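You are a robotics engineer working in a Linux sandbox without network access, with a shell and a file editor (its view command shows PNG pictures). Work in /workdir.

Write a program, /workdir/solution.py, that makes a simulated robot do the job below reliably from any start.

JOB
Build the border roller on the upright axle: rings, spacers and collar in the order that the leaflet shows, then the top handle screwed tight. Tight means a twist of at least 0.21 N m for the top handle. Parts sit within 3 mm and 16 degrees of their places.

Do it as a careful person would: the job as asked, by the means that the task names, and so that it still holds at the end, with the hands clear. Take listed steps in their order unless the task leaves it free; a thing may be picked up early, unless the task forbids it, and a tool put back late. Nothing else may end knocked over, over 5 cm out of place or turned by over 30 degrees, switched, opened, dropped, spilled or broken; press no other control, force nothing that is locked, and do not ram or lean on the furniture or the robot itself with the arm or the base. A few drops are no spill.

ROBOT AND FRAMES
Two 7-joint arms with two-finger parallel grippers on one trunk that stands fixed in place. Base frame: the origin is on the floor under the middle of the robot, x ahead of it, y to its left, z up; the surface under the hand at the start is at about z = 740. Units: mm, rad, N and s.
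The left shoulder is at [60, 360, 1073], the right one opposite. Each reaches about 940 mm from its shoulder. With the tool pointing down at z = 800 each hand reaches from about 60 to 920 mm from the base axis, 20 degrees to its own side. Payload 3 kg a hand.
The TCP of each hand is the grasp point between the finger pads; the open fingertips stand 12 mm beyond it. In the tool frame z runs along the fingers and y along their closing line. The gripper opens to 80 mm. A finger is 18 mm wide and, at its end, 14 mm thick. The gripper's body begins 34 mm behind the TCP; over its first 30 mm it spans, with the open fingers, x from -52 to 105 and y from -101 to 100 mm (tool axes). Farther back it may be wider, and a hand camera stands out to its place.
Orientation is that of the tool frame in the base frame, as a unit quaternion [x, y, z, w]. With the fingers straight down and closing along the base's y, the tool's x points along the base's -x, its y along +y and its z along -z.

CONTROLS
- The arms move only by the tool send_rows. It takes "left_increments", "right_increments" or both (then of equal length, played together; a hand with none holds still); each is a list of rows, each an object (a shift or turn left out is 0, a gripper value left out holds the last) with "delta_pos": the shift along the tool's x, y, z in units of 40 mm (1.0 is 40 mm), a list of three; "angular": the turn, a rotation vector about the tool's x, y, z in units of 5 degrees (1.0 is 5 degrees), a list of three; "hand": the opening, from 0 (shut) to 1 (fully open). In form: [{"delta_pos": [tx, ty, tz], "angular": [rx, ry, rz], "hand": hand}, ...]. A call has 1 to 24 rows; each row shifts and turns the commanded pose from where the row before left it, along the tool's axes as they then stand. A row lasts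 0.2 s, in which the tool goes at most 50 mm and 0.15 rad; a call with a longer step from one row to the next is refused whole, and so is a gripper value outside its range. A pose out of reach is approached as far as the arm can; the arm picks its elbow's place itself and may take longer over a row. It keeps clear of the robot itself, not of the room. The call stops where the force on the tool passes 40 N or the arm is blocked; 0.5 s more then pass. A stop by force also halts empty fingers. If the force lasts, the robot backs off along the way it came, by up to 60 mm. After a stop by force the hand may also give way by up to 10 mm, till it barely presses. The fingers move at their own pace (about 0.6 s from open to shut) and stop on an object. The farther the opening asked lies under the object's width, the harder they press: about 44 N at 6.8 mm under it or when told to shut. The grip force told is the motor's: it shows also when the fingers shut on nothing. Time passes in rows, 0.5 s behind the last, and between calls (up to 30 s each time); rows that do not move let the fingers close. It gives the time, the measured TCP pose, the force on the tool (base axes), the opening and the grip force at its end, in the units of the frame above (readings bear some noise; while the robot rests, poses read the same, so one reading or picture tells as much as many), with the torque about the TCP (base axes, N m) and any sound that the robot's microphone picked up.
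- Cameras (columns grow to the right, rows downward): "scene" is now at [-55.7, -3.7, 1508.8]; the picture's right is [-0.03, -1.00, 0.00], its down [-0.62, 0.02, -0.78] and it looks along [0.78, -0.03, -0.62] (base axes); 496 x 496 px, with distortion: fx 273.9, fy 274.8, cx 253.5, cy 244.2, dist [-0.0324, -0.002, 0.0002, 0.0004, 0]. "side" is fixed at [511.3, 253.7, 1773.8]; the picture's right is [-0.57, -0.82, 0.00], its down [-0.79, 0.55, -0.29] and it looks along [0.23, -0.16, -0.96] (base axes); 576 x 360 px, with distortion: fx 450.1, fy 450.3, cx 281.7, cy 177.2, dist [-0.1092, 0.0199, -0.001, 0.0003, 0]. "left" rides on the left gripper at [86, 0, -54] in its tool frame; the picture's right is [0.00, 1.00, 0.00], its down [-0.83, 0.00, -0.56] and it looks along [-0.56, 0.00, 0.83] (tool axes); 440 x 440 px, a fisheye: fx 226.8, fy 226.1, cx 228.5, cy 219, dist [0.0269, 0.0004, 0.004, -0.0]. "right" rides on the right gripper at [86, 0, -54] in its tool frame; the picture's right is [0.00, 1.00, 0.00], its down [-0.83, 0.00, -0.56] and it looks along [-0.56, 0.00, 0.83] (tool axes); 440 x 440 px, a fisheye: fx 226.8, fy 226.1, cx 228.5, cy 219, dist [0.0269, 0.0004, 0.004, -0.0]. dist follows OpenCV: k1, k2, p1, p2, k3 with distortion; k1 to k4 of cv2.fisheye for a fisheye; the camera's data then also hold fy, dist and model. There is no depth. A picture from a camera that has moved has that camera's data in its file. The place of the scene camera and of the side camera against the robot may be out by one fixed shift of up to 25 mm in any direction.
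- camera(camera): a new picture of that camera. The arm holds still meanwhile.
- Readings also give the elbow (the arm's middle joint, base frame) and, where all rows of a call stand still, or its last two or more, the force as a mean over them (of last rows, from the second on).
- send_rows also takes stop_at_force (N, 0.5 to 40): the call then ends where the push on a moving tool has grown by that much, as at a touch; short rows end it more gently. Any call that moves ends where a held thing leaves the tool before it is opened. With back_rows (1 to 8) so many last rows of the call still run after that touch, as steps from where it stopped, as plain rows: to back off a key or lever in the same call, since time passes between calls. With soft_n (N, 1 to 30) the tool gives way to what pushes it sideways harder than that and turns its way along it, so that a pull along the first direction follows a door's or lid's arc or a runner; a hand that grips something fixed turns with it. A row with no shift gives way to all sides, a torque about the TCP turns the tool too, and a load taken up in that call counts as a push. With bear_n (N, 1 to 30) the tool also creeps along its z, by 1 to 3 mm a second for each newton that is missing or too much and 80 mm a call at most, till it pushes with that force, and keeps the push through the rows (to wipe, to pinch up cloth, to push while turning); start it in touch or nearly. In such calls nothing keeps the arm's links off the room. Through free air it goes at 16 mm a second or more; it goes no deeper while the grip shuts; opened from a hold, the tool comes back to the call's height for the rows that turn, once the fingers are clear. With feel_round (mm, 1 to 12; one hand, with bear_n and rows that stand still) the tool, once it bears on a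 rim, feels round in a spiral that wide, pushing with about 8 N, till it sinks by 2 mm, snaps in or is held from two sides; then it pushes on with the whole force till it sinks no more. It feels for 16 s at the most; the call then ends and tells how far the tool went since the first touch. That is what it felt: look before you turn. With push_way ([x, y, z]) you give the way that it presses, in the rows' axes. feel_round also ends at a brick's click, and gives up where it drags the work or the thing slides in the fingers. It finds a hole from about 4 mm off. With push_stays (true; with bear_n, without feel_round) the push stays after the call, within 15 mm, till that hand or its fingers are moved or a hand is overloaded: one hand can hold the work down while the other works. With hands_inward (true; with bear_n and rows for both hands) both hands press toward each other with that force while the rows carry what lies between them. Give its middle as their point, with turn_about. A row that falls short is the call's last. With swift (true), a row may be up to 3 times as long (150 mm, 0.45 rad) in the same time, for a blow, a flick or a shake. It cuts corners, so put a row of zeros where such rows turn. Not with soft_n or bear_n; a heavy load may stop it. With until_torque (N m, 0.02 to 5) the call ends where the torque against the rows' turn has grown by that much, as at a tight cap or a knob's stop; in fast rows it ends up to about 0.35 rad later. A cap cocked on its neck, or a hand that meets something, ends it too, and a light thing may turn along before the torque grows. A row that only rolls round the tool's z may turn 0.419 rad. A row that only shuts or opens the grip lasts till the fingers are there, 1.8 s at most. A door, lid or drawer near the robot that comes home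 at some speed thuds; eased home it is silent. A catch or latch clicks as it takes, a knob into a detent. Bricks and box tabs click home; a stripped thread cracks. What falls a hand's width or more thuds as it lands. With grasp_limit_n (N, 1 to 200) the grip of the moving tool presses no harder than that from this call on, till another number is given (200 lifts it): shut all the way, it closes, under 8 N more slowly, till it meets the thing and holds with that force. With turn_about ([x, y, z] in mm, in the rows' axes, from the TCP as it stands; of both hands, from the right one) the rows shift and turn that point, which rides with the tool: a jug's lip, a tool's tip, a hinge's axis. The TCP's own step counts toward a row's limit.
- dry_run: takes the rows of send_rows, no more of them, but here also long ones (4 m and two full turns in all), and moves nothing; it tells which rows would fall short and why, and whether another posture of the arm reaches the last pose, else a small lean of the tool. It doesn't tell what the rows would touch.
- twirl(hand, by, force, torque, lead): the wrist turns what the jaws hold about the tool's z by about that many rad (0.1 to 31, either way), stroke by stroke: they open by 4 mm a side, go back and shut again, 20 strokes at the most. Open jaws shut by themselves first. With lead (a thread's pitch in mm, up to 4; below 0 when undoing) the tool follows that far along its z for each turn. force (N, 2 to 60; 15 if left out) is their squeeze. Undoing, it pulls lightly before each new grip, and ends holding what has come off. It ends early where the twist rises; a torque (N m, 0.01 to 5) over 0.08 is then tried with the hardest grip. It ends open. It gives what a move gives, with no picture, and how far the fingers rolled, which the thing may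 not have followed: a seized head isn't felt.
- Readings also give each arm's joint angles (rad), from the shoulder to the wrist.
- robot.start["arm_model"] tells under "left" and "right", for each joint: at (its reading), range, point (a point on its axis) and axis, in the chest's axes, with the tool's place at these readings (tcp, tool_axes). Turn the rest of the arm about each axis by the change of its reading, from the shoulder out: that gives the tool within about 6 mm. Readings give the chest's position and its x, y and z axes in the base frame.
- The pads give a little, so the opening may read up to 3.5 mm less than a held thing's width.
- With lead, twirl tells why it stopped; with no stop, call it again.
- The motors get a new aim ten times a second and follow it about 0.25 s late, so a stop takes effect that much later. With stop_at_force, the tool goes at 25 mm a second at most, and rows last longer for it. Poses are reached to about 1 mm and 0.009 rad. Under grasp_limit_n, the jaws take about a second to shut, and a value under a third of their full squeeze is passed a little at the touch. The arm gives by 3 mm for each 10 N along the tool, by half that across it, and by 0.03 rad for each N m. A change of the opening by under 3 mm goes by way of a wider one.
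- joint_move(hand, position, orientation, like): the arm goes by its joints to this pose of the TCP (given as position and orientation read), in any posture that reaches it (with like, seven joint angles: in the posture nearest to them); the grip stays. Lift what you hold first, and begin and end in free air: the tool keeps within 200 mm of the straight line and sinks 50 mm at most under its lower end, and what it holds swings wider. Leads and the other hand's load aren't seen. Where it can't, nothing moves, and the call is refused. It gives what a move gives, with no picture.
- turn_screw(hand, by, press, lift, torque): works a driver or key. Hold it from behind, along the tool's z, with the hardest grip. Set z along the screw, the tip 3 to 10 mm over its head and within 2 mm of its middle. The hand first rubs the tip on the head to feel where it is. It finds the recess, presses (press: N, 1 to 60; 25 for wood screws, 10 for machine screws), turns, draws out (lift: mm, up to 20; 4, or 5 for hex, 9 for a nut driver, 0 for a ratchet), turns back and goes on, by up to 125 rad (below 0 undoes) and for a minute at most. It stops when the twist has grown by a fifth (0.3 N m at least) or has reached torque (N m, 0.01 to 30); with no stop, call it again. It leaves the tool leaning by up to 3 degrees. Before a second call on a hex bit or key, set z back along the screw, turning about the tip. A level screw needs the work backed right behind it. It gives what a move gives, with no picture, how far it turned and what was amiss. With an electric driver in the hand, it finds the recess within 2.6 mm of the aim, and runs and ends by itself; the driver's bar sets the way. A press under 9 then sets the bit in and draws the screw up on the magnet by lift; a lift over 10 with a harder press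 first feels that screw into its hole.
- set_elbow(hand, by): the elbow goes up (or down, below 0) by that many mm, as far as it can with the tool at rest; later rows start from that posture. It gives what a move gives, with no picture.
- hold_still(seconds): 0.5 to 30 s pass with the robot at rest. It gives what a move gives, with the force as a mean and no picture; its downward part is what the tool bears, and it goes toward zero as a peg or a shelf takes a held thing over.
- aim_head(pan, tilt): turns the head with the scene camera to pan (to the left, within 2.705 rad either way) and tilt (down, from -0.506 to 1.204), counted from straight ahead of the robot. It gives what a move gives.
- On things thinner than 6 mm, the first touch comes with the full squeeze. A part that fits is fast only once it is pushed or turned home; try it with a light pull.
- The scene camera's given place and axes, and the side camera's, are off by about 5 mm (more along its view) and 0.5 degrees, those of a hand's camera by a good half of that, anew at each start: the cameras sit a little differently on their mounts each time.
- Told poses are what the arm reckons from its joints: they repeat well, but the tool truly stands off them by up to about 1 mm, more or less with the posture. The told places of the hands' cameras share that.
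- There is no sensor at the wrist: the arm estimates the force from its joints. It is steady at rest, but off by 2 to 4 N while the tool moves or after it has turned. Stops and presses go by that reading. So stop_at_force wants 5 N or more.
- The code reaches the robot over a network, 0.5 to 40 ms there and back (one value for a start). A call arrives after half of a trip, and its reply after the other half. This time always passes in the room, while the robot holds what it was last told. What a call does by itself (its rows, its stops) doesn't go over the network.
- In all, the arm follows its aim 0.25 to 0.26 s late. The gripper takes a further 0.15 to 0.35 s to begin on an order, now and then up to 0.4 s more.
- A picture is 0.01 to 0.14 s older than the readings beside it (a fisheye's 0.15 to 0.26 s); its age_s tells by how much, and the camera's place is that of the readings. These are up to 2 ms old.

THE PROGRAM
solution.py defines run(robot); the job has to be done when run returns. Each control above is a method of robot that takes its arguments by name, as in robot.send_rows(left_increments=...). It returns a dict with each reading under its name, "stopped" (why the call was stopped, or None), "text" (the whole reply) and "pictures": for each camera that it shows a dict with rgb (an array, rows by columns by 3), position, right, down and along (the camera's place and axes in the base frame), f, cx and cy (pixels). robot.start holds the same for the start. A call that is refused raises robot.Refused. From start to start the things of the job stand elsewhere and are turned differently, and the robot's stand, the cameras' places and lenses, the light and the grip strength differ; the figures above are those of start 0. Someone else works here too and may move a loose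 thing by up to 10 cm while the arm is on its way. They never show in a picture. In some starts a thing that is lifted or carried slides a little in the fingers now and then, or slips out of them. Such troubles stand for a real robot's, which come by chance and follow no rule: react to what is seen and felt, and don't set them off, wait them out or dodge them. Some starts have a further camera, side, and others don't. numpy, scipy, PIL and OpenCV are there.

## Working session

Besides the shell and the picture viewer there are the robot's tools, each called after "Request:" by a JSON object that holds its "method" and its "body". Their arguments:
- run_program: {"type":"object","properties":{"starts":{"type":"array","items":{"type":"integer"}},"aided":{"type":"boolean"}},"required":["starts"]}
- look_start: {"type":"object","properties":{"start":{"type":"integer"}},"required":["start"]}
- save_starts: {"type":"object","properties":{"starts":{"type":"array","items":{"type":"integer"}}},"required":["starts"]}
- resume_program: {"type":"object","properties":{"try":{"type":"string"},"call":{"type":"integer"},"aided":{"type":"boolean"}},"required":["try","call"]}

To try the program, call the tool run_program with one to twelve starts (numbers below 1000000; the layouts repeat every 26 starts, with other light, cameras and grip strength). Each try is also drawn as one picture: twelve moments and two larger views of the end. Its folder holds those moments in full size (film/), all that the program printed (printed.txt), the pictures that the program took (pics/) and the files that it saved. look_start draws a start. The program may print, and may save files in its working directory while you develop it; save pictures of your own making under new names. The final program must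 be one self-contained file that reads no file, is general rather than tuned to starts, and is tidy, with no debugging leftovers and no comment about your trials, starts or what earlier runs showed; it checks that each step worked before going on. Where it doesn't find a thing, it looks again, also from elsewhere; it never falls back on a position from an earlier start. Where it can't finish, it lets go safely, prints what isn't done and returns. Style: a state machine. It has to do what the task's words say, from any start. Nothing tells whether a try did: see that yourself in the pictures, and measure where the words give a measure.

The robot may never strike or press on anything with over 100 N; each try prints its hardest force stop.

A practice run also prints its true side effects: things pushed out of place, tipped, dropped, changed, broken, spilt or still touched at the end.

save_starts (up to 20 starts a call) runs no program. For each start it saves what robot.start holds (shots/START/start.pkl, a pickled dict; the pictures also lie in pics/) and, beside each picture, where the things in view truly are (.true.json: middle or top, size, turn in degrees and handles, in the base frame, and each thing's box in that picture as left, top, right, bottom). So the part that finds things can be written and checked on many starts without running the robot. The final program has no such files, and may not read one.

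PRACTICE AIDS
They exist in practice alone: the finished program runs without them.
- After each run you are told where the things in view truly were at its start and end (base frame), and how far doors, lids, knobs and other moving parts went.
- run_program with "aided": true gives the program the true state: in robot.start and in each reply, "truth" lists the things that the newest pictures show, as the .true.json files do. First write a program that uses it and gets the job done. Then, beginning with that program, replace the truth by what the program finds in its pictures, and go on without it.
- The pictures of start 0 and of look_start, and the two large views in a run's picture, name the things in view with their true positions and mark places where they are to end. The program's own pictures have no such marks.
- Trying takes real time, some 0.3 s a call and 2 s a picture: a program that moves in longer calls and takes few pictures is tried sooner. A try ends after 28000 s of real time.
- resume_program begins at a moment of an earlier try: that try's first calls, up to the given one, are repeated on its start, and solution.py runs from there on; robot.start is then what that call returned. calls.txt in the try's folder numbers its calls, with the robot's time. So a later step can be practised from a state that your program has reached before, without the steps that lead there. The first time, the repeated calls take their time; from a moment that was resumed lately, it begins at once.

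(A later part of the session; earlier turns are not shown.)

View /workdir/v/a.png

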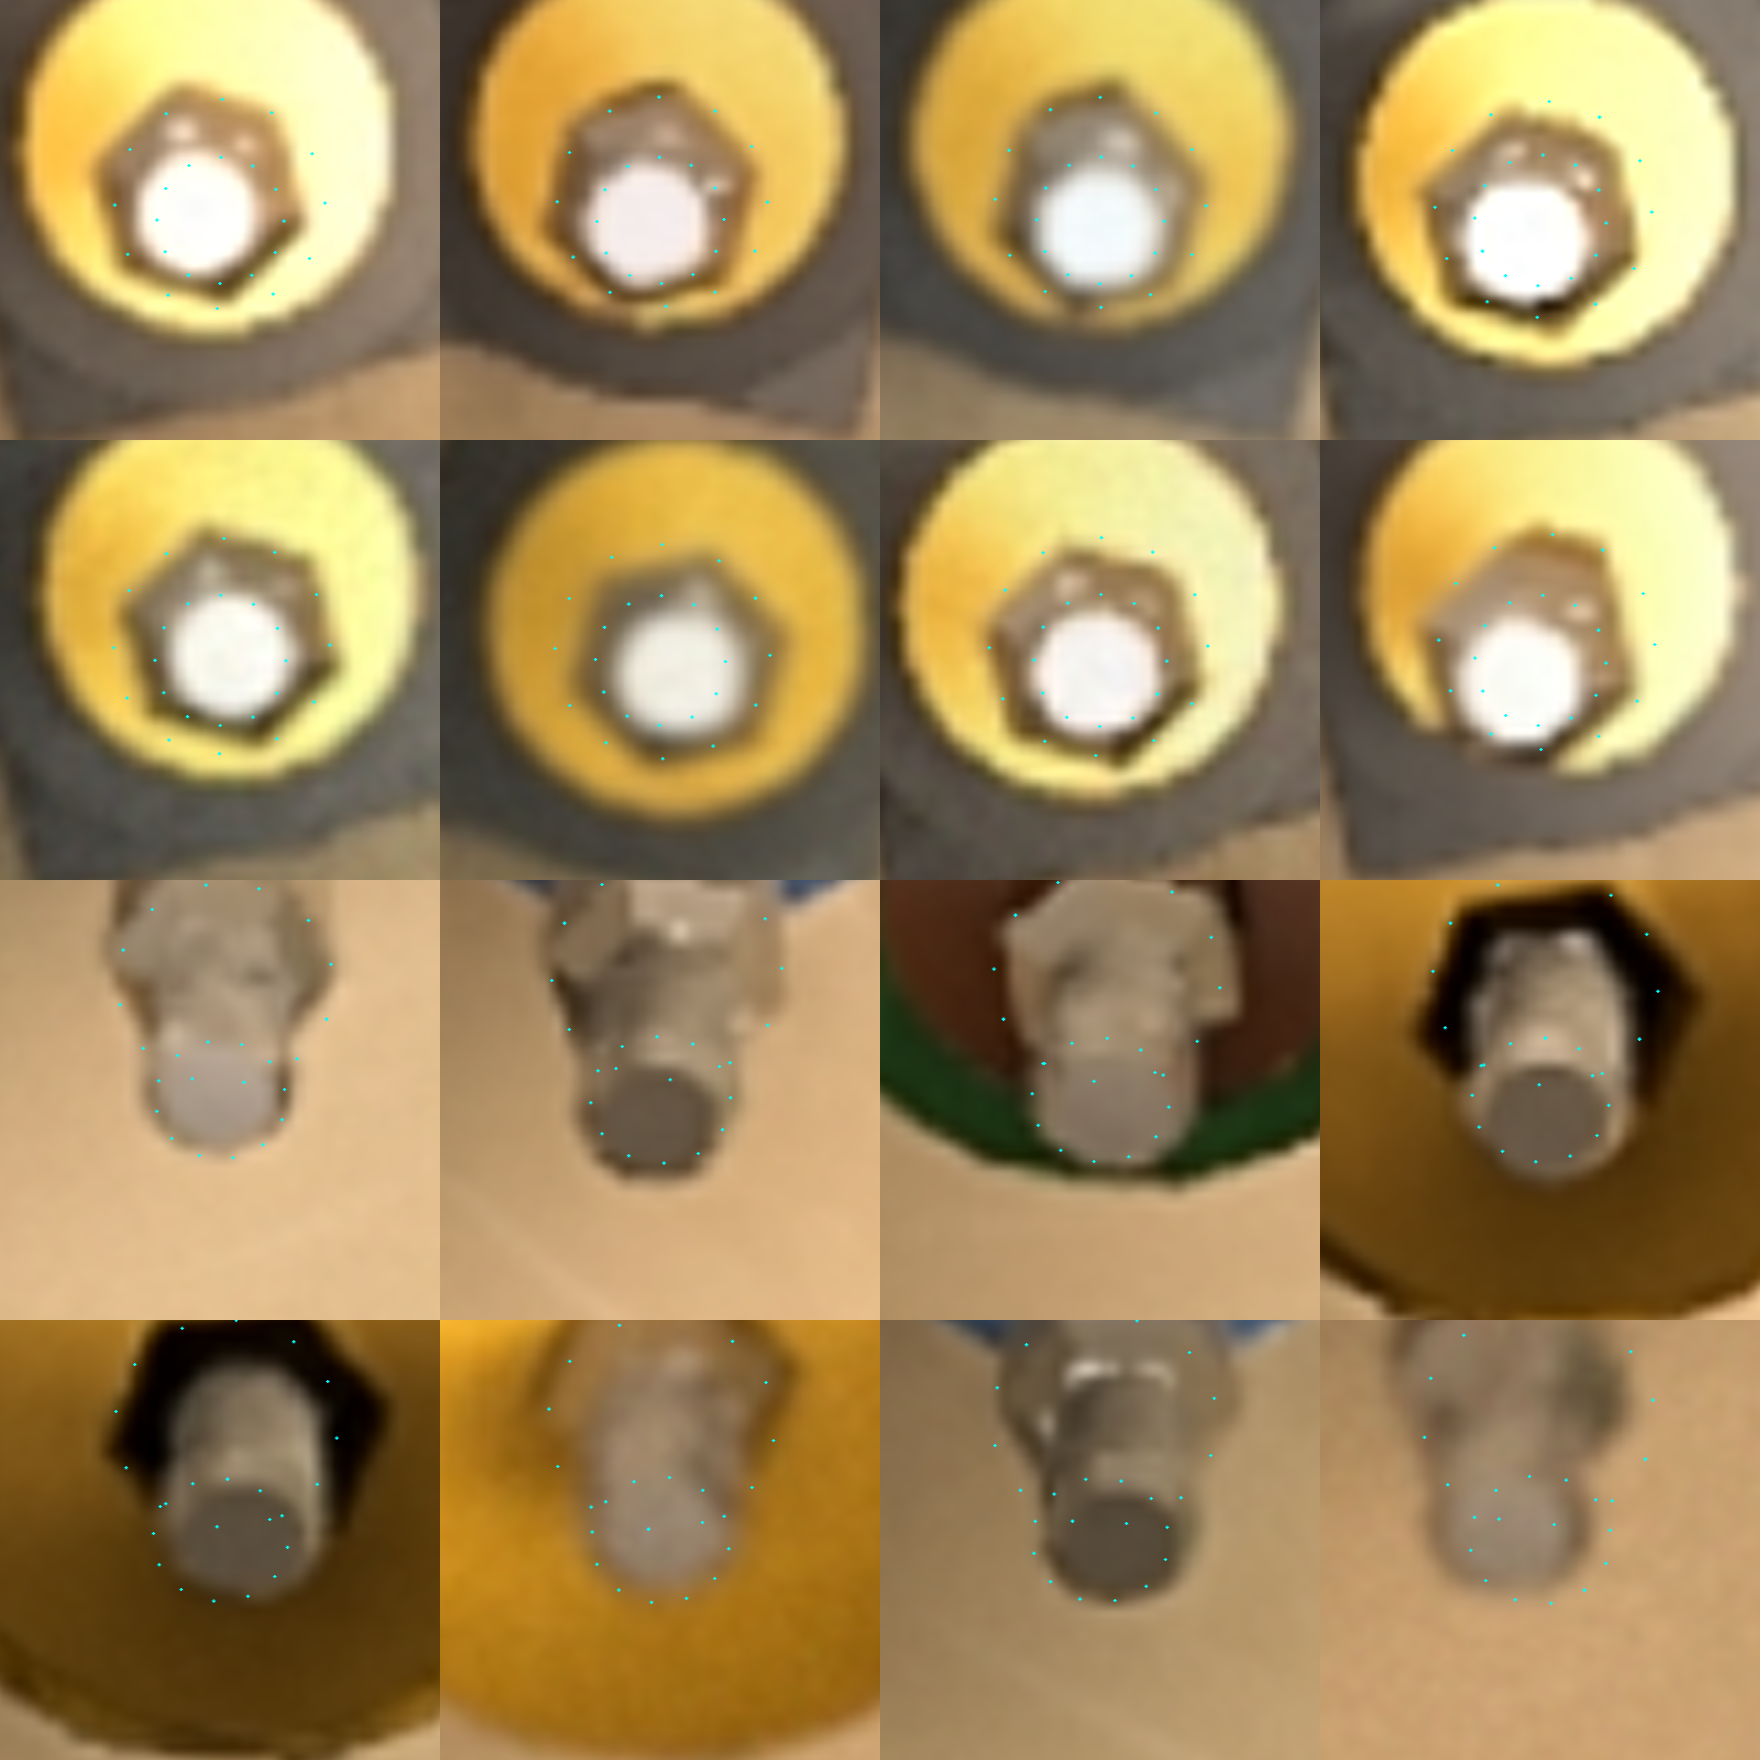

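```bash
cd /workdir && ls && cat src/a_head.py src/b_geom.py
```

```text
aided1.py
cam.py
dev.py
devtail.py
e1.py
e2.py
e3.py
e4.py
e5.py
mont.py
pics
runs
shots
show.py
solution.py
src
start0
summ.py
t1.py
t10.py
t11.py
t12.py
t13.py
t14.py
t15.py
t16.py
t2.py
t3.py
t4.py
t5.py
t6.py
t7.py
t8.py
t9.py
tplan.py
v
xlib.py
"""Builds the border roller on its upright axle, in the order that the leaflet shows.

Lengths are in mm and angles in rad. A hand's attitude is given by its heading (where its camera
points, about the vertical) and its lean (how far the fingers tip that way). A thing's pose is
(x, y, z, yaw, tilt about x, tilt about y) of the middle of its upper face.
"""
import itertools
from collections import namedtuple

import cv2
import numpy as np
from scipy.optimize import least_squares, linear_sum_assignment
from scipy.spatial.transform import Rotation

TABLE_Z = 740.0
SHOULDER = {'left': np.array([60.0, 360.0, 1073.0]), 'right': np.array([60.0, -360.0, 1073.0])}
MIRROR = {'left': 1.0, 'right': -1.0}
UPPER_ARM, FOREARM, FOREARM_SKEW = 326.6, 392.8, 0.2116
WRIST_BACK, WRIST_ASIDE = 207.0, 88.0
PITCH_LIMIT, ROLL_LIMITS = -0.55, (-3.62, 2.05)

Kind = namedtuple('Kind', 'name radius height count')
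BLACK, BLUE, RED, GREEN, YELLOW = (Kind(colour + ' ring', 25.0, 12.0, 1)
                                   for colour in ('black', 'blue', 'red', 'green', 'yellow'))
SHORT, LONG = Kind('short brown spacer', 16.0, 9.0, 2), Kind('long white spacer', 16.0, 15.0, 2)
COLLAR, HANDLE = Kind('brass collar', 19.0, 9.0, 1), Kind('top handle', 16.0, 66.0, 1)
DISCS = (BLACK, BLUE, RED, GREEN, YELLOW, SHORT, LONG, COLLAR)
BORE, BEVEL = 6.65, 0.25
SIXTH = np.pi / 3
# ---------------------------------------------------------------- reach and clearance

def rot_z(angle):
    c, s = np.cos(angle), np.sin(angle)
    return np.array([[c, -s, 0.0], [s, c, 0.0], [0.0, 0.0, 1.0]])


def heading_vector(heading):
    return np.array([np.cos(heading), np.sin(heading), 0.0])


def wrap(angle, period=2 * np.pi):
    return (angle + period / 2) % period - period / 2


def tool_axes(heading, lean):
    """Tool axes (columns) with the camera towards `heading` and the fingers leaning that way."""
    c, s = np.cos(lean), np.sin(lean)
    return rot_z(heading) @ np.array([[c, 0.0, s], [0.0, -1.0, 0.0], [s, 0.0, -c]])


def bearing(side, point):
    """Direction of a point as seen from the shoulder."""
    return np.arctan2(point[1] - SHOULDER[side][1], point[0] - SHOULDER[side][0])


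def posture(side, point, heading, lean):
    """The easiest arm posture for a pose as (strain, wrist, elbow), or None if there is none.

    Headings are not wrapped: they count the turns of the last joint.
    """
    axes, mirror = tool_axes(heading, lean), MIRROR[side]
    roll = mirror * (heading - bearing(side, point)) - np.pi + np.linspace(-1.5, 1.5, 61)
    link = np.cos(roll)[:, None] * axes[:, 0] + mirror * np.sin(roll)[:, None] * axes[:, 1]
    wrist = point - WRIST_BACK * axes[:, 2] + WRIST_ASIDE * link
    span = np.linalg.norm(wrist - SHOULDER[side], axis=1)
    along = (wrist - SHOULDER[side]) / span[:, None]
    fold = np.arccos(np.clip((FOREARM ** 2 + span ** 2 - UPPER_ARM ** 2) / (2 * FOREARM * span), -1, 1))
    ahead, aside = along @ axes[:, 2], -(along * link).sum(1)
    ratio = np.cos(fold + FOREARM_SKEW) / np.hypot(ahead, aside)
    pitch = np.arctan2(aside, ahead) - np.arccos(np.clip(ratio, -1, 1))
    forearm = np.cos(pitch)[:, None] * axes[:, 2] - np.sin(pitch)[:, None] * link
    outward = along * (forearm * along).sum(1)[:, None] - forearm
    outward /= np.linalg.norm(outward, axis=1)[:, None] + 1e-9
    swivel = np.arccos(np.clip(outward[:, 2] / np.hypot(along[:, 0], along[:, 1]), -1, 1))
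    slack = UPPER_ARM + FOREARM - span
    fits = ((ratio < 1) & (slack > 0) & (swivel < 1.0) & (pitch > PITCH_LIMIT)
            & (roll > ROLL_LIMITS[0]) & (roll < ROLL_LIMITS[1]))
    if not fits.any():
        return None
    strain = (4 * swivel ** 2 + 3 * np.exp(-np.maximum(slack, 0) / 10) + 2 * np.exp((PITCH_LIMIT - pitch) / 0.15)
              + 2 * np.exp((ROLL_LIMITS[0] - roll) / 0.15) + 2 * np.exp((roll - ROLL_LIMITS[1]) / 0.15))
    k = np.argmin(np.where(fits, strain, np.inf))
    elbow = wrist[k] + FOREARM * (np.sin(fold[k]) * outward[k] - np.cos(fold[k]) * along[k])
    return strain[k], wrist[k], elbow


def box_skin(xs, ys, zs, step=10.0):
    """Points on the faces of a box."""
    ticks = [np.linspace(a, b, int(np.ceil((b - a) / step)) + 1) for a, b in (xs, ys, zs)]
    points = np.stack(np.meshgrid(*ticks), -1).reshape(-1, 3)
    return points[((points == points.min(0)) | (points == points.max(0))).any(1)]


def hand_skin():
    """Points on the hand without its fingers, in the tool frame."""
    flange = [(45 * np.cos(a), 45 * np.sin(a), z)
              for a in np.arange(0, 6.28, 0.3) for z in np.arange(-240, -100, 20)]
    return np.vstack([box_skin((-21, 21), (-101, 101), (-60, -34)),
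                      box_skin((-27, 27), (-101, 101), (-110, -60), 14),
                      box_skin((-18, 18), (-105, 105), (-150, -110), 20),
                      box_skin((-52, -28), (-18, 18), (-82, -45)),
                      box_skin((76, 110), (-16, 16), (-85, -50)),
                      box_skin((28, 76), (-8, 8), (-100, -70)), flange])


def finger_skin(opening):
    """Points on both fingers, in the tool frame."""
    inner = opening / 2
    finger = np.vstack([box_skin((-9, 9), (inner, inner + 14), (-8, 12), 6),
                        box_skin((-10, 10), (inner + 8, inner + 27), (-34, -12), 8)])
    return np.vstack([finger, finger * [1, -1, 1]])


HAND_SKIN = hand_skin()


class Obstacles:
    """Upright posts (x, y, radius, top) and the leaflet, each with all the room below it."""

    def __init__(self, posts, leaflet):
        self.posts, self.leaflet = np.array(posts, float), leaflet

    def gap(self, points):
        """How far each point is from the nearest obstacle."""
        aside = np.hypot(points[:, None, 0] - self.posts[:, 0], points[:, None, 1] - self.posts[:, 1])
        aside, above = aside - self.posts[:, 2], points[:, None, 2] - self.posts[:, 3]
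        gaps = np.where((aside > 0) & (above > 0), np.hypot(aside, above), np.maximum(aside, above)).min(1)
        return gaps if self.leaflet is None else np.minimum(gaps, self.leaflet.gap(points))

    def clearance(self, side, point, axes, opening, wrist, elbow):
        """The least room round the fingers, and round the hand and forearm."""
        fingers = self.gap(point + finger_skin(opening) @ axes.T).min()
        skin = point + HAND_SKIN @ axes.T
        limb = wrist + np.linspace(0, 0.8, 9)[:, None] * (elbow - wrist)
        inward = MIRROR[side] * np.cross(wrist - elbow, [0, 0, 1.0])
        inward /= np.linalg.norm(inward)
        arm = self.gap(np.vstack([limb + k * inward for k in (-15, 30, 80)])).min() - 62
        return fingers, min(self.gap(skin).min(), skin[:, 2].min() - TABLE_Z, arm)
```

```bash
cd /workdir && cat src/c_view.py src/d_parts.py
```

```text
# ---------------------------------------------------------------- pictures and edges

def edge_field(image, blur=0.9):
    """Edges as complex numbers: twice the angle of their normal, with a strength from 0 to 1."""
    smooth = cv2.GaussianBlur(image, (0, 0), blur)
    gradient = cv2.Sobel(smooth, -1, 1, 0, scale=0.125) + 1j * cv2.Sobel(smooth, -1, 0, 1, scale=0.125)
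    field = (gradient ** 2).sum(2)
    strength = np.sqrt(np.abs(field)) + 1e-6
    nearby = cv2.GaussianBlur(cv2.dilate(strength, np.ones((3, 3))), (0, 0), 1.0)
    return field / strength / (nearby + 4.0)


def sample(image, pixels):
    """Values of an image at an array of (column, row) places; zero outside it."""
    flat = np.asarray(pixels, np.float32).reshape(-1, 2)
    padded = np.zeros((-(-len(flat) // 1024) * 1024, 2), np.float32)
    padded[:len(flat)] = flat
    values = cv2.remap(image, padded.reshape(-1, 1024, 2), None, cv2.INTER_LINEAR)
    return values.reshape(len(padded), -1)[:len(flat)].reshape(pixels.shape[:-1] + image.shape[2:])


class View:
    """A picture of a hand's fisheye camera, whose true place is `shift` (its own axes) off the told one."""

    def __init__(self, picture, shift, point, axes, opening):
        self.picture, self.image = picture, picture['rgb'].astype(np.float32)
        self.axes = np.array([picture[name] for name in ('right', 'down', 'along')])
        self.eye = np.array(picture['position']) + shift @ self.axes
        self.clear = self.free_of_hand(point, axes, opening)
        edges = edge_field(self.image)
        self.edges = np.dstack([edges.real, edges.imag]).astype(np.float32)

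    def project(self, points):
        lens, local = self.picture, (points - self.eye) @ self.axes.T
        aside = np.hypot(local[..., 0], local[..., 1]) + 1e-9
        angle = np.arctan2(aside, local[..., 2])
        scale = angle * np.polyval([*lens['dist'][::-1], 1.0], angle ** 2) / aside
        return local[..., :2] * scale[..., None] * [lens['f'], lens['fy']] + [lens['cx'], lens['cy']]

    def free_of_hand(self, point, axes, opening):
        """A mask of the pixels that show the room and not the hand or the rim of the lens."""
        rows, columns = self.image.shape[:2]
        mask = np.zeros((rows, columns), np.uint8)
        cv2.circle(mask, (int(self.picture['cx']), int(self.picture['cy'])), int(1.08 * self.picture['f']), 1, -1)
        rim = self.project(point + np.linspace([21, -101, -33], [21, 101, -33], 15) @ axes.T)
        cv2.fillPoly(mask, [np.int32([[0, rim[0, 1]], *rim, [columns, rim[-1, 1]], [columns, rows], [0, rows]])], 0)
        for finger in np.split(finger_skin(opening), 2):
            for piece in (finger[finger[:, 2] > -10], finger[finger[:, 2] < -5]):
                cv2.fillConvexPoly(mask, cv2.convexHull(np.int32(self.project(point + piece @ axes.T))), 0)
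        return mask.astype(np.float32)

    def shows(self, points):
        return sample(self.clear, self.project(points)) > 0.5

    def colours(self, points):
        return sample(self.image, self.project(points))

    def edge_match(self, outline, poses):
        """For each pose and each piece of an outline, how well an edge of the picture runs along it."""
        ends = self.project(place(outline.reshape(-1, 3), poses)).reshape(len(poses), -1, 2, 2)
        run = (ends[:, :, 1] - ends[:, :, 0]) @ [1, 1j] + 1e-9
        return -((sample(self.edges, ends.mean(2)) @ [1, 1j]) * np.conj(run) / run).real

    def matcher(self, outline):
        return lambda poses: self.edge_match(outline, poses).mean(1)


def turns_of(poses):
    tilts = Rotation.from_rotvec(np.column_stack([poses[:, 4:6], np.zeros(len(poses))]))
    return (tilts * Rotation.from_rotvec(poses[:, 3:4] * [0, 0, 1])).as_matrix()


def place(points, poses):
    """Points of a thing's own frame in the base frame, for each of its poses."""
    return points @ turns_of(poses).transpose(0, 2, 1) + poses[:, None, :3]


def pose_at(x, y, z, yaw=0.0):
    return np.array([x, y, z, yaw, 0.0, 0.0])


def line(start, end, count):
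    """An outline is an array of short pieces, each with two ends."""
    ends = np.linspace(start, end, count + 1)
    return np.stack([ends[:-1], ends[1:]], 1)


def polyline(corners, count):
    """Straight edges from corner to corner, without the corners themselves."""
    corners = np.array(corners, float)
    return np.vstack([line(a + (b - a) / 10, b + (a - b) / 10, count) for a, b in zip(corners, corners[1:])])


def circle(radius, z, count):
    angles = np.linspace(0, 2 * np.pi, count + 1)
    reach = radius / np.cos(np.pi / count)
    ends = np.column_stack([reach * np.cos(angles), reach * np.sin(angles), np.full(count + 1, z)])
    return np.stack([ends[:-1], ends[1:]], 1)


def hexagon(flat, z, count=6):
    """The sides of a hexagon whose flats lie `flat` from its middle, one of them towards +x."""
    side = line([flat, -0.5 * flat, z], [flat, 0.5 * flat, z], count)
    return np.vstack([side @ rot_z(k * SIXTH).T for k in range(6)])


def climb(score, pose, steps, rounds=5):
    """The best pose near a first one, by a pattern search along `steps` that halves them each round."""
    moves = np.array(list(itertools.product((0, -1, 1), repeat=len(steps)))) @ np.array(steps)
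    for _ in range(rounds):
        for _ in range(8):
            scores = score(pose + moves)
            best = np.argmax(scores)
            pose = pose + moves[best]
            if best == 0:
                break
        moves = moves / 2
    return pose, scores[best]


def best_of(score, pose, *ranges):
    """The best pose on a grid round a first one; each range is a step and a count to either side."""
    counts = np.array(list(itertools.product(*(range(-count, count + 1) for _, count in ranges))))
    poses = pose + counts @ np.array([step for step, _ in ranges])
    return poses[np.argmax(np.concatenate([score(poses[k:k + 2000]) for k in range(0, len(poses), 2000)]))]


ALONG_X, ALONG_Y, ALONG_Z, YAW, TILT_X, TILT_Y = np.eye(6)


def camera_shift(view, point, axes, opening):
    """How far a camera sits off its assumed place, from where its own finger pads show; and the fit."""
    inner, outer = opening / 2 + 1, opening / 2 + 8.9
    pad = polyline([[9.3, inner, 8.7], [9.3, outer, 8.7], [9.3, outer, -5.3],
                    [-9.9, outer, -5.3], [-9.9, inner, -5.3]], 8)
    outline = np.vstack([pad, pad * [1, -1, 1]]) @ axes.T
    right, down, along = np.hstack([view.axes, np.zeros((3, 3))])
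    score = view.matcher(outline)
    pose = best_of(score, pose_at(*point), (0.9 * right, 11), (0.9 * down, 11), (3 * along, 4))
    pose, fit = climb(score, pose, [0.4 * right, 0.4 * down, along], 4)
    return view.axes @ (point - pose[:3]), fit


# ---------------------------------------------------------------- rings, spacers and collar

def disc_outline(kind, eye, pose):
    """The edges of a disc that can be seen from `eye`: all of its upper face and some of its lower."""
    eye = (eye - pose[:3]) @ turns_of(pose[None])[0]

    def off_axis(pieces):
        middles = pieces.mean(1)
        through = middles + (eye - middles) * kind.height / (eye[2] + kind.height)
        return np.hypot(through[:, 0], through[:, 1])

    foot, bore = circle(kind.radius, -kind.height, 24), hexagon(BORE, -kind.height, 3)
    return np.vstack([circle(kind.radius - BEVEL, 0, 60), hexagon(BORE, 0),
                      foot[off_axis(foot) > kind.radius + 1], bore[off_axis(bore) < BORE - 0.7]])


def fit_disc(view, kind, pose, reach=5.0, loose=()):
    """The pose of a disc near a first one and how well it fits; `loose` adds steps to x, y and yaw."""
    rims = np.vstack([circle(kind.radius - BEVEL, 0, 36), circle(1.05 * BORE, 0, 12)])
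    pixel = np.linalg.norm(pose[:3] - view.eye) / view.picture['f']
    count = int(np.ceil(reach / pixel))
    pose = best_of(view.matcher(rims), pose,
                   (pixel * ALONG_X, count), (pixel * ALONG_Y, count))
    steps = [pixel * ALONG_X, pixel * ALONG_Y, *loose]
    pose, _ = climb(view.matcher(rims), pose, steps, 2)
    pose = best_of(view.matcher(hexagon(BORE, 0)), pose,
                   (SIXTH / 15 * YAW, 7), (0.5 * pixel * ALONG_X, 1), (0.5 * pixel * ALONG_Y, 1))
    outline = disc_outline(kind, view.eye, pose)
    return climb(view.matcher(outline), pose, np.array([*steps, 0.1 * YAW]) / 2, 4)


# A disc's colour against the table round it: log of green, of red over green and of blue over green.
TINTS = {BLACK: [(-1.04, -0.06, 0.19)], BLUE: [(-0.35, -0.58, 0.62)], RED: [(-0.75, 0.82, 0.0)],
         GREEN: [(-0.15, -0.68, -0.38)], YELLOW: [(0.05, 0.08, -1.0), (0.05, 0.0, -0.6)],
         SHORT: [(-0.6, 0.28, -0.12)], LONG: [(0.3, -0.11, 0.16)],
         COLLAR: [(-0.3, 0.15, -0.7), (0.1, 0.05, -0.55), (0.3, -0.1, -0.2), (0.39, -0.18, 0.25)]}


def tint_gap(kind, colour, table):
    """How far a colour is from that of a kind of disc."""
    ratio = np.log((colour + 8) / (table + 8))
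    tint = ratio - ratio[..., 1:2] * [1, 0, 1]
    return np.min([np.linalg.norm((tint[..., [1, 0, 2]] - known) * [0.5, 1, 0.8], axis=-1) for known in TINTS[kind]], 0)


def median_colour(view, pose, radii, z):
    points = place(np.vstack([circle(radius, z, 24)[:, 0] for radius in radii]), pose[None])[0]
    points = points[view.shows(points)]
    return np.median(view.colours(points), 0) if len(points) else np.zeros(3)


def disc_tint_gap(view, kind, pose):
    return tint_gap(kind, median_colour(view, pose, np.linspace(10, kind.radius - 3.5, 3), 0),
                    median_colour(view, pose, kind.radius + np.array([14, 20, 26]), -kind.height))


def peaks(scores, least, apart):
    """Rows and columns of the local maxima of a map, the highest first."""
    tops = np.argwhere((scores > least) & (scores == cv2.dilate(scores, np.ones((2 * apart + 1,) * 2))))
    return tops[np.argsort(-scores[tuple(tops.T)])]


def spot_discs(view):
    """Discs that lie flat on the table, as (merit, kind, pose), the best first."""
    cell = (view.eye[2] - TABLE_Z) / 240
    ticks = np.arange(-300, 301) * cell
    grid = np.stack(np.broadcast_arrays(view.eye[0] + ticks, view.eye[1] + ticks[:, None], TABLE_Z + 11), -1)
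    pixels = view.project(grid)
    field = edge_field(sample(view.image, pixels), 1.2) * sample(view.clear, pixels)
    offsets = np.arange(-int(30 / cell), int(30 / cell) + 1) * cell
    spokes = offsets + 1j * offsets[:, None] + 1e-9

    def roundness(radius):
        weights = np.exp(-((np.abs(spokes) - radius) / cell) ** 2)
        kernel = weights / weights.sum() * spokes / np.conj(spokes)
        return cv2.filter2D(field.real, -1, kernel.real) + cv2.filter2D(field.imag, -1, kernel.imag)

    bore, sightings = cv2.dilate(roundness(1.05 * BORE), np.ones((3, 3))), []
    for radius in {kind.radius for kind in DISCS}:
        for row, column in peaks(0.65 * roundness(radius) + 0.35 * bore, 0.33, 5)[:14]:
            for kind in (kind for kind in DISCS if kind.radius == radius):
                sight = grid[row, column] - view.eye
                pose = pose_at(*(view.eye + sight * (TABLE_Z + kind.height - view.eye[2]) / sight[2]))
                if disc_tint_gap(view, kind, pose) < 0.35:
                    pose, fit = fit_disc(view, kind, pose, 2 * cell)
                    sightings.append((fit - 0.5 * disc_tint_gap(view, kind, pose), kind, pose))
    found = []
    for merit, kind, pose in sorted(sightings, key=lambda sighting: -sighting[0]):
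        if merit > 0.3 and all(np.hypot(*(pose - other)[:2]) > 28 for _, _, other in found):
            found.append((merit, kind, pose))
    return found


# ---------------------------------------------------------------- handle, holder and axle

HANDLE_FLAT, FERRULE = 12.0, 18.0
FLANGE_Z, HEX_END_Z, TIP_Z = TABLE_Z + 76, TABLE_Z + 190, TABLE_Z + 207


def handle_outline(eye, pose):
    """The edges of the handle, a chamfered hexagon on a round ferrule, that can be seen from `eye`."""
    eye = (eye - pose[:3]) @ turns_of(pose[None])[0]
    low, corner = FERRULE - HANDLE.height, np.array([HANDLE_FLAT, HANDLE_FLAT * np.tan(SIXTH / 2), 0])
    facing = [eye @ heading_vector(k * SIXTH) > HANDLE_FLAT for k in range(7)]
    pieces = [hexagon(HANDLE_FLAT - 3.2, 0, 3), hexagon(HANDLE_FLAT, -3.2, 5),
              hexagon(HANDLE_FLAT, low, 4)[np.repeat(facing[:6], 4)]]
    pieces += [line(corner + [0, 0, -5], corner + [0, 0, low + 2], 10) @ rot_z(k * SIXTH).T
               for k in range(6) if facing[k] or facing[k + 1]]
    for z, limit in ((low, 0), (-HANDLE.height, HANDLE.radius ** 2)):
        rim = circle(HANDLE.radius, z, 36)
        pieces.append(rim[rim.mean(1)[:, :2] @ eye[:2] > limit])
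    return np.vstack(pieces)


def outline_of(kind, eye, pose):
    return handle_outline(eye, pose) if kind == HANDLE else disc_outline(kind, eye, pose)


def handle_sketch(view):
    """A matcher for the standing handle that needs no yaw."""
    rims = np.vstack([circle(HANDLE.radius, z - HANDLE.height, 16) for z in (0, FERRULE)])
    sketch = np.vstack([rims[rims.mean(1)[:, 0] > 0], circle(13, -3, 12),
                        *(line([0, y, -6], [0, y, -44], 7) for y in (-13, 13))])

    def score(poses):
        facing = poses.copy()
        facing[:, 3] = np.arctan2(view.eye[1] - poses[:, 1], view.eye[0] - poses[:, 0])
        return view.edge_match(sketch, facing).mean(1)
    return score


def fit_handle(view, pose, reach=5.0):
    """The pose of the standing handle near a first one, and how well it fits."""
    pixel = np.linalg.norm(pose[:3] - view.eye) / view.picture['f']
    count, fits = int(np.ceil(reach / pixel)), []
    for yaw in np.arange(10) * SIXTH / 10:
        score = view.matcher(handle_outline(view.eye, pose_at(*pose[:3], yaw)))
        first = best_of(score, pose_at(*pose[:3], yaw), (pixel * ALONG_X, count), (pixel * ALONG_Y, count))
        fits.append(climb(score, first, [pixel * ALONG_X / 2, pixel * ALONG_Y / 2, 0.03 * YAW], 3))
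    return max(fits, key=lambda fit: fit[1])


def fit_held(view, kind, pose, across):
    """The pose of a thing between the fingers, where it can slide and swing about the level `across`."""
    ahead, swing = np.array([across[1], -across[0], 0, 0, 0, 0]), across[0] * TILT_X + across[1] * TILT_Y
    aside, sight = np.array([*across, 0, 0, 0]), np.array([*(pose[:3] - view.eye), 0, 0, 0])
    sight /= np.linalg.norm(sight)
    expected = pose

    def wary(match):
        return lambda poses: (match(poses) - 0.002 * np.linalg.norm((poses - expected)[:, :3], axis=1)
                              - 0.15 * np.linalg.norm((poses - expected)[:, 4:], axis=1))

    rims = handle_outline(view.eye, pose) if kind == HANDLE else np.vstack(
        [circle(kind.radius - BEVEL, 0, 48), circle(1.05 * BORE, 0, 12)])
    pose = best_of(wary(view.matcher(rims)), pose, (0.8 * ahead, 15), (2 * sight, 5), (0.07 * swing, 7))
    steps = [0.4 * ahead, 0.4 * aside, sight, 0.03 * swing]
    pose, _ = climb(wary(view.matcher(rims)), pose, steps, 2)
    if kind != HANDLE:
        pose = max((pose + turn * YAW for turn in np.arange(-7, 8) * SIXTH / 15),
                   key=lambda turned: view.matcher(disc_outline(kind, view.eye, turned))(turned[None])[0])
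    return climb(wary(view.matcher(outline_of(kind, view.eye, pose))), pose, np.array([*steps, 0.06 * YAW]) / 2, 3)


def holder_outline():
    """The holder's plate with its two tabs, its boss and the axle's flange, in a frame on the table."""
    half = np.vstack([polyline([[12, 36, 6], [36, 36, 6], [36, 0, 6], [36, -36, 6], [12, -36, 6]], 5),
                      polyline([[12, 36, 4], [12, 58.3, 4], [-12, 58.3, 4], [-12, 36, 4]], 4)])
    return np.vstack([half, half * [-1, -1, 1], circle(32, 50, 16), circle(19.3, FLANGE_Z - TABLE_Z, 32)])


def table_poses(z, step=3.0):
    """A grid of upright poses over the part of the table that the arms reach."""
    x, y = np.meshgrid(np.arange(540, 1050, step), np.arange(-480, 480, step))
    return np.stack([x, y, np.full_like(x, z), *np.zeros((3, *x.shape))], -1)


def score_map(view, score, grid, slant):
    """A score over those poses of a grid that the view shows at no more than a slant; zero elsewhere."""
    offsets = grid[..., :3] - view.eye
    inside = (np.hypot(offsets[..., 0], offsets[..., 1]) < -slant * offsets[..., 2]) & view.shows(grid[..., :3])
    scores = np.zeros(grid.shape[:2], np.float32)
    scores[inside] = np.concatenate([score(poses) for poses in np.array_split(grid[inside], 8) if len(poses)] or [[]])
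    return scores


def find_holder(views):
    """The holder's pose and fit: a dark block on the table under a round flange."""
    grid, plate, around = table_poses(TABLE_Z, 6.0), circle(30, 6, 12)[:, 0], circle(80, 0, 12)[:, 0]

    def darkness(view):
        def score(poses):
            inner, outer = (np.log(view.colours(place(ring, poses)).sum(2) + 24) for ring in (plate, around))
            return np.clip(np.percentile(outer, 25, axis=1) - inner.mean(1), 0, 1)
        return score

    darks = sum(score_map(view, darkness(view), grid, 1.2) for view in views)
    outline, fits = holder_outline(), []
    for spot in peaks(darks, 0.3, 6)[:3]:
        pose = grid[tuple(spot)]
        view = min((view for view in views if view.shows(pose[:3])), key=lambda view: np.hypot(*(view.eye - pose[:3])[:2]))
        pose = best_of(view.matcher(outline), pose, (2 * ALONG_X, 8), (2 * ALONG_Y, 8), (np.pi / 45 * YAW, 22))
        fits.append(climb(view.matcher(outline), pose, [ALONG_X, ALONG_Y, 0.02 * YAW], 4))
    return max(fits, key=lambda fit: fit[1], default=(None, 0.0))


def bore_yaw(view, pose):
    """The yaw of a disc, from the directions of the edges round its hexagonal bore."""
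    ticks = np.arange(-11, 11.1, 0.25)
    spokes = ticks + 1j * ticks[:, None]
    face = view.colours(place(np.stack([spokes.real, spokes.imag, 0 * spokes.real], -1), pose[None]))
    gradient = cv2.Sobel(face, -1, 1, 0, ksize=5) + 1j * cv2.Sobel(face, -1, 0, 1, ksize=5)
    field = (gradient ** 2).sum(2)[np.abs(spokes) < 9.5]
    return pose[3] + np.angle((field ** 3 / (np.abs(field) + 1e-6) ** 2.25).sum()) / 6
```

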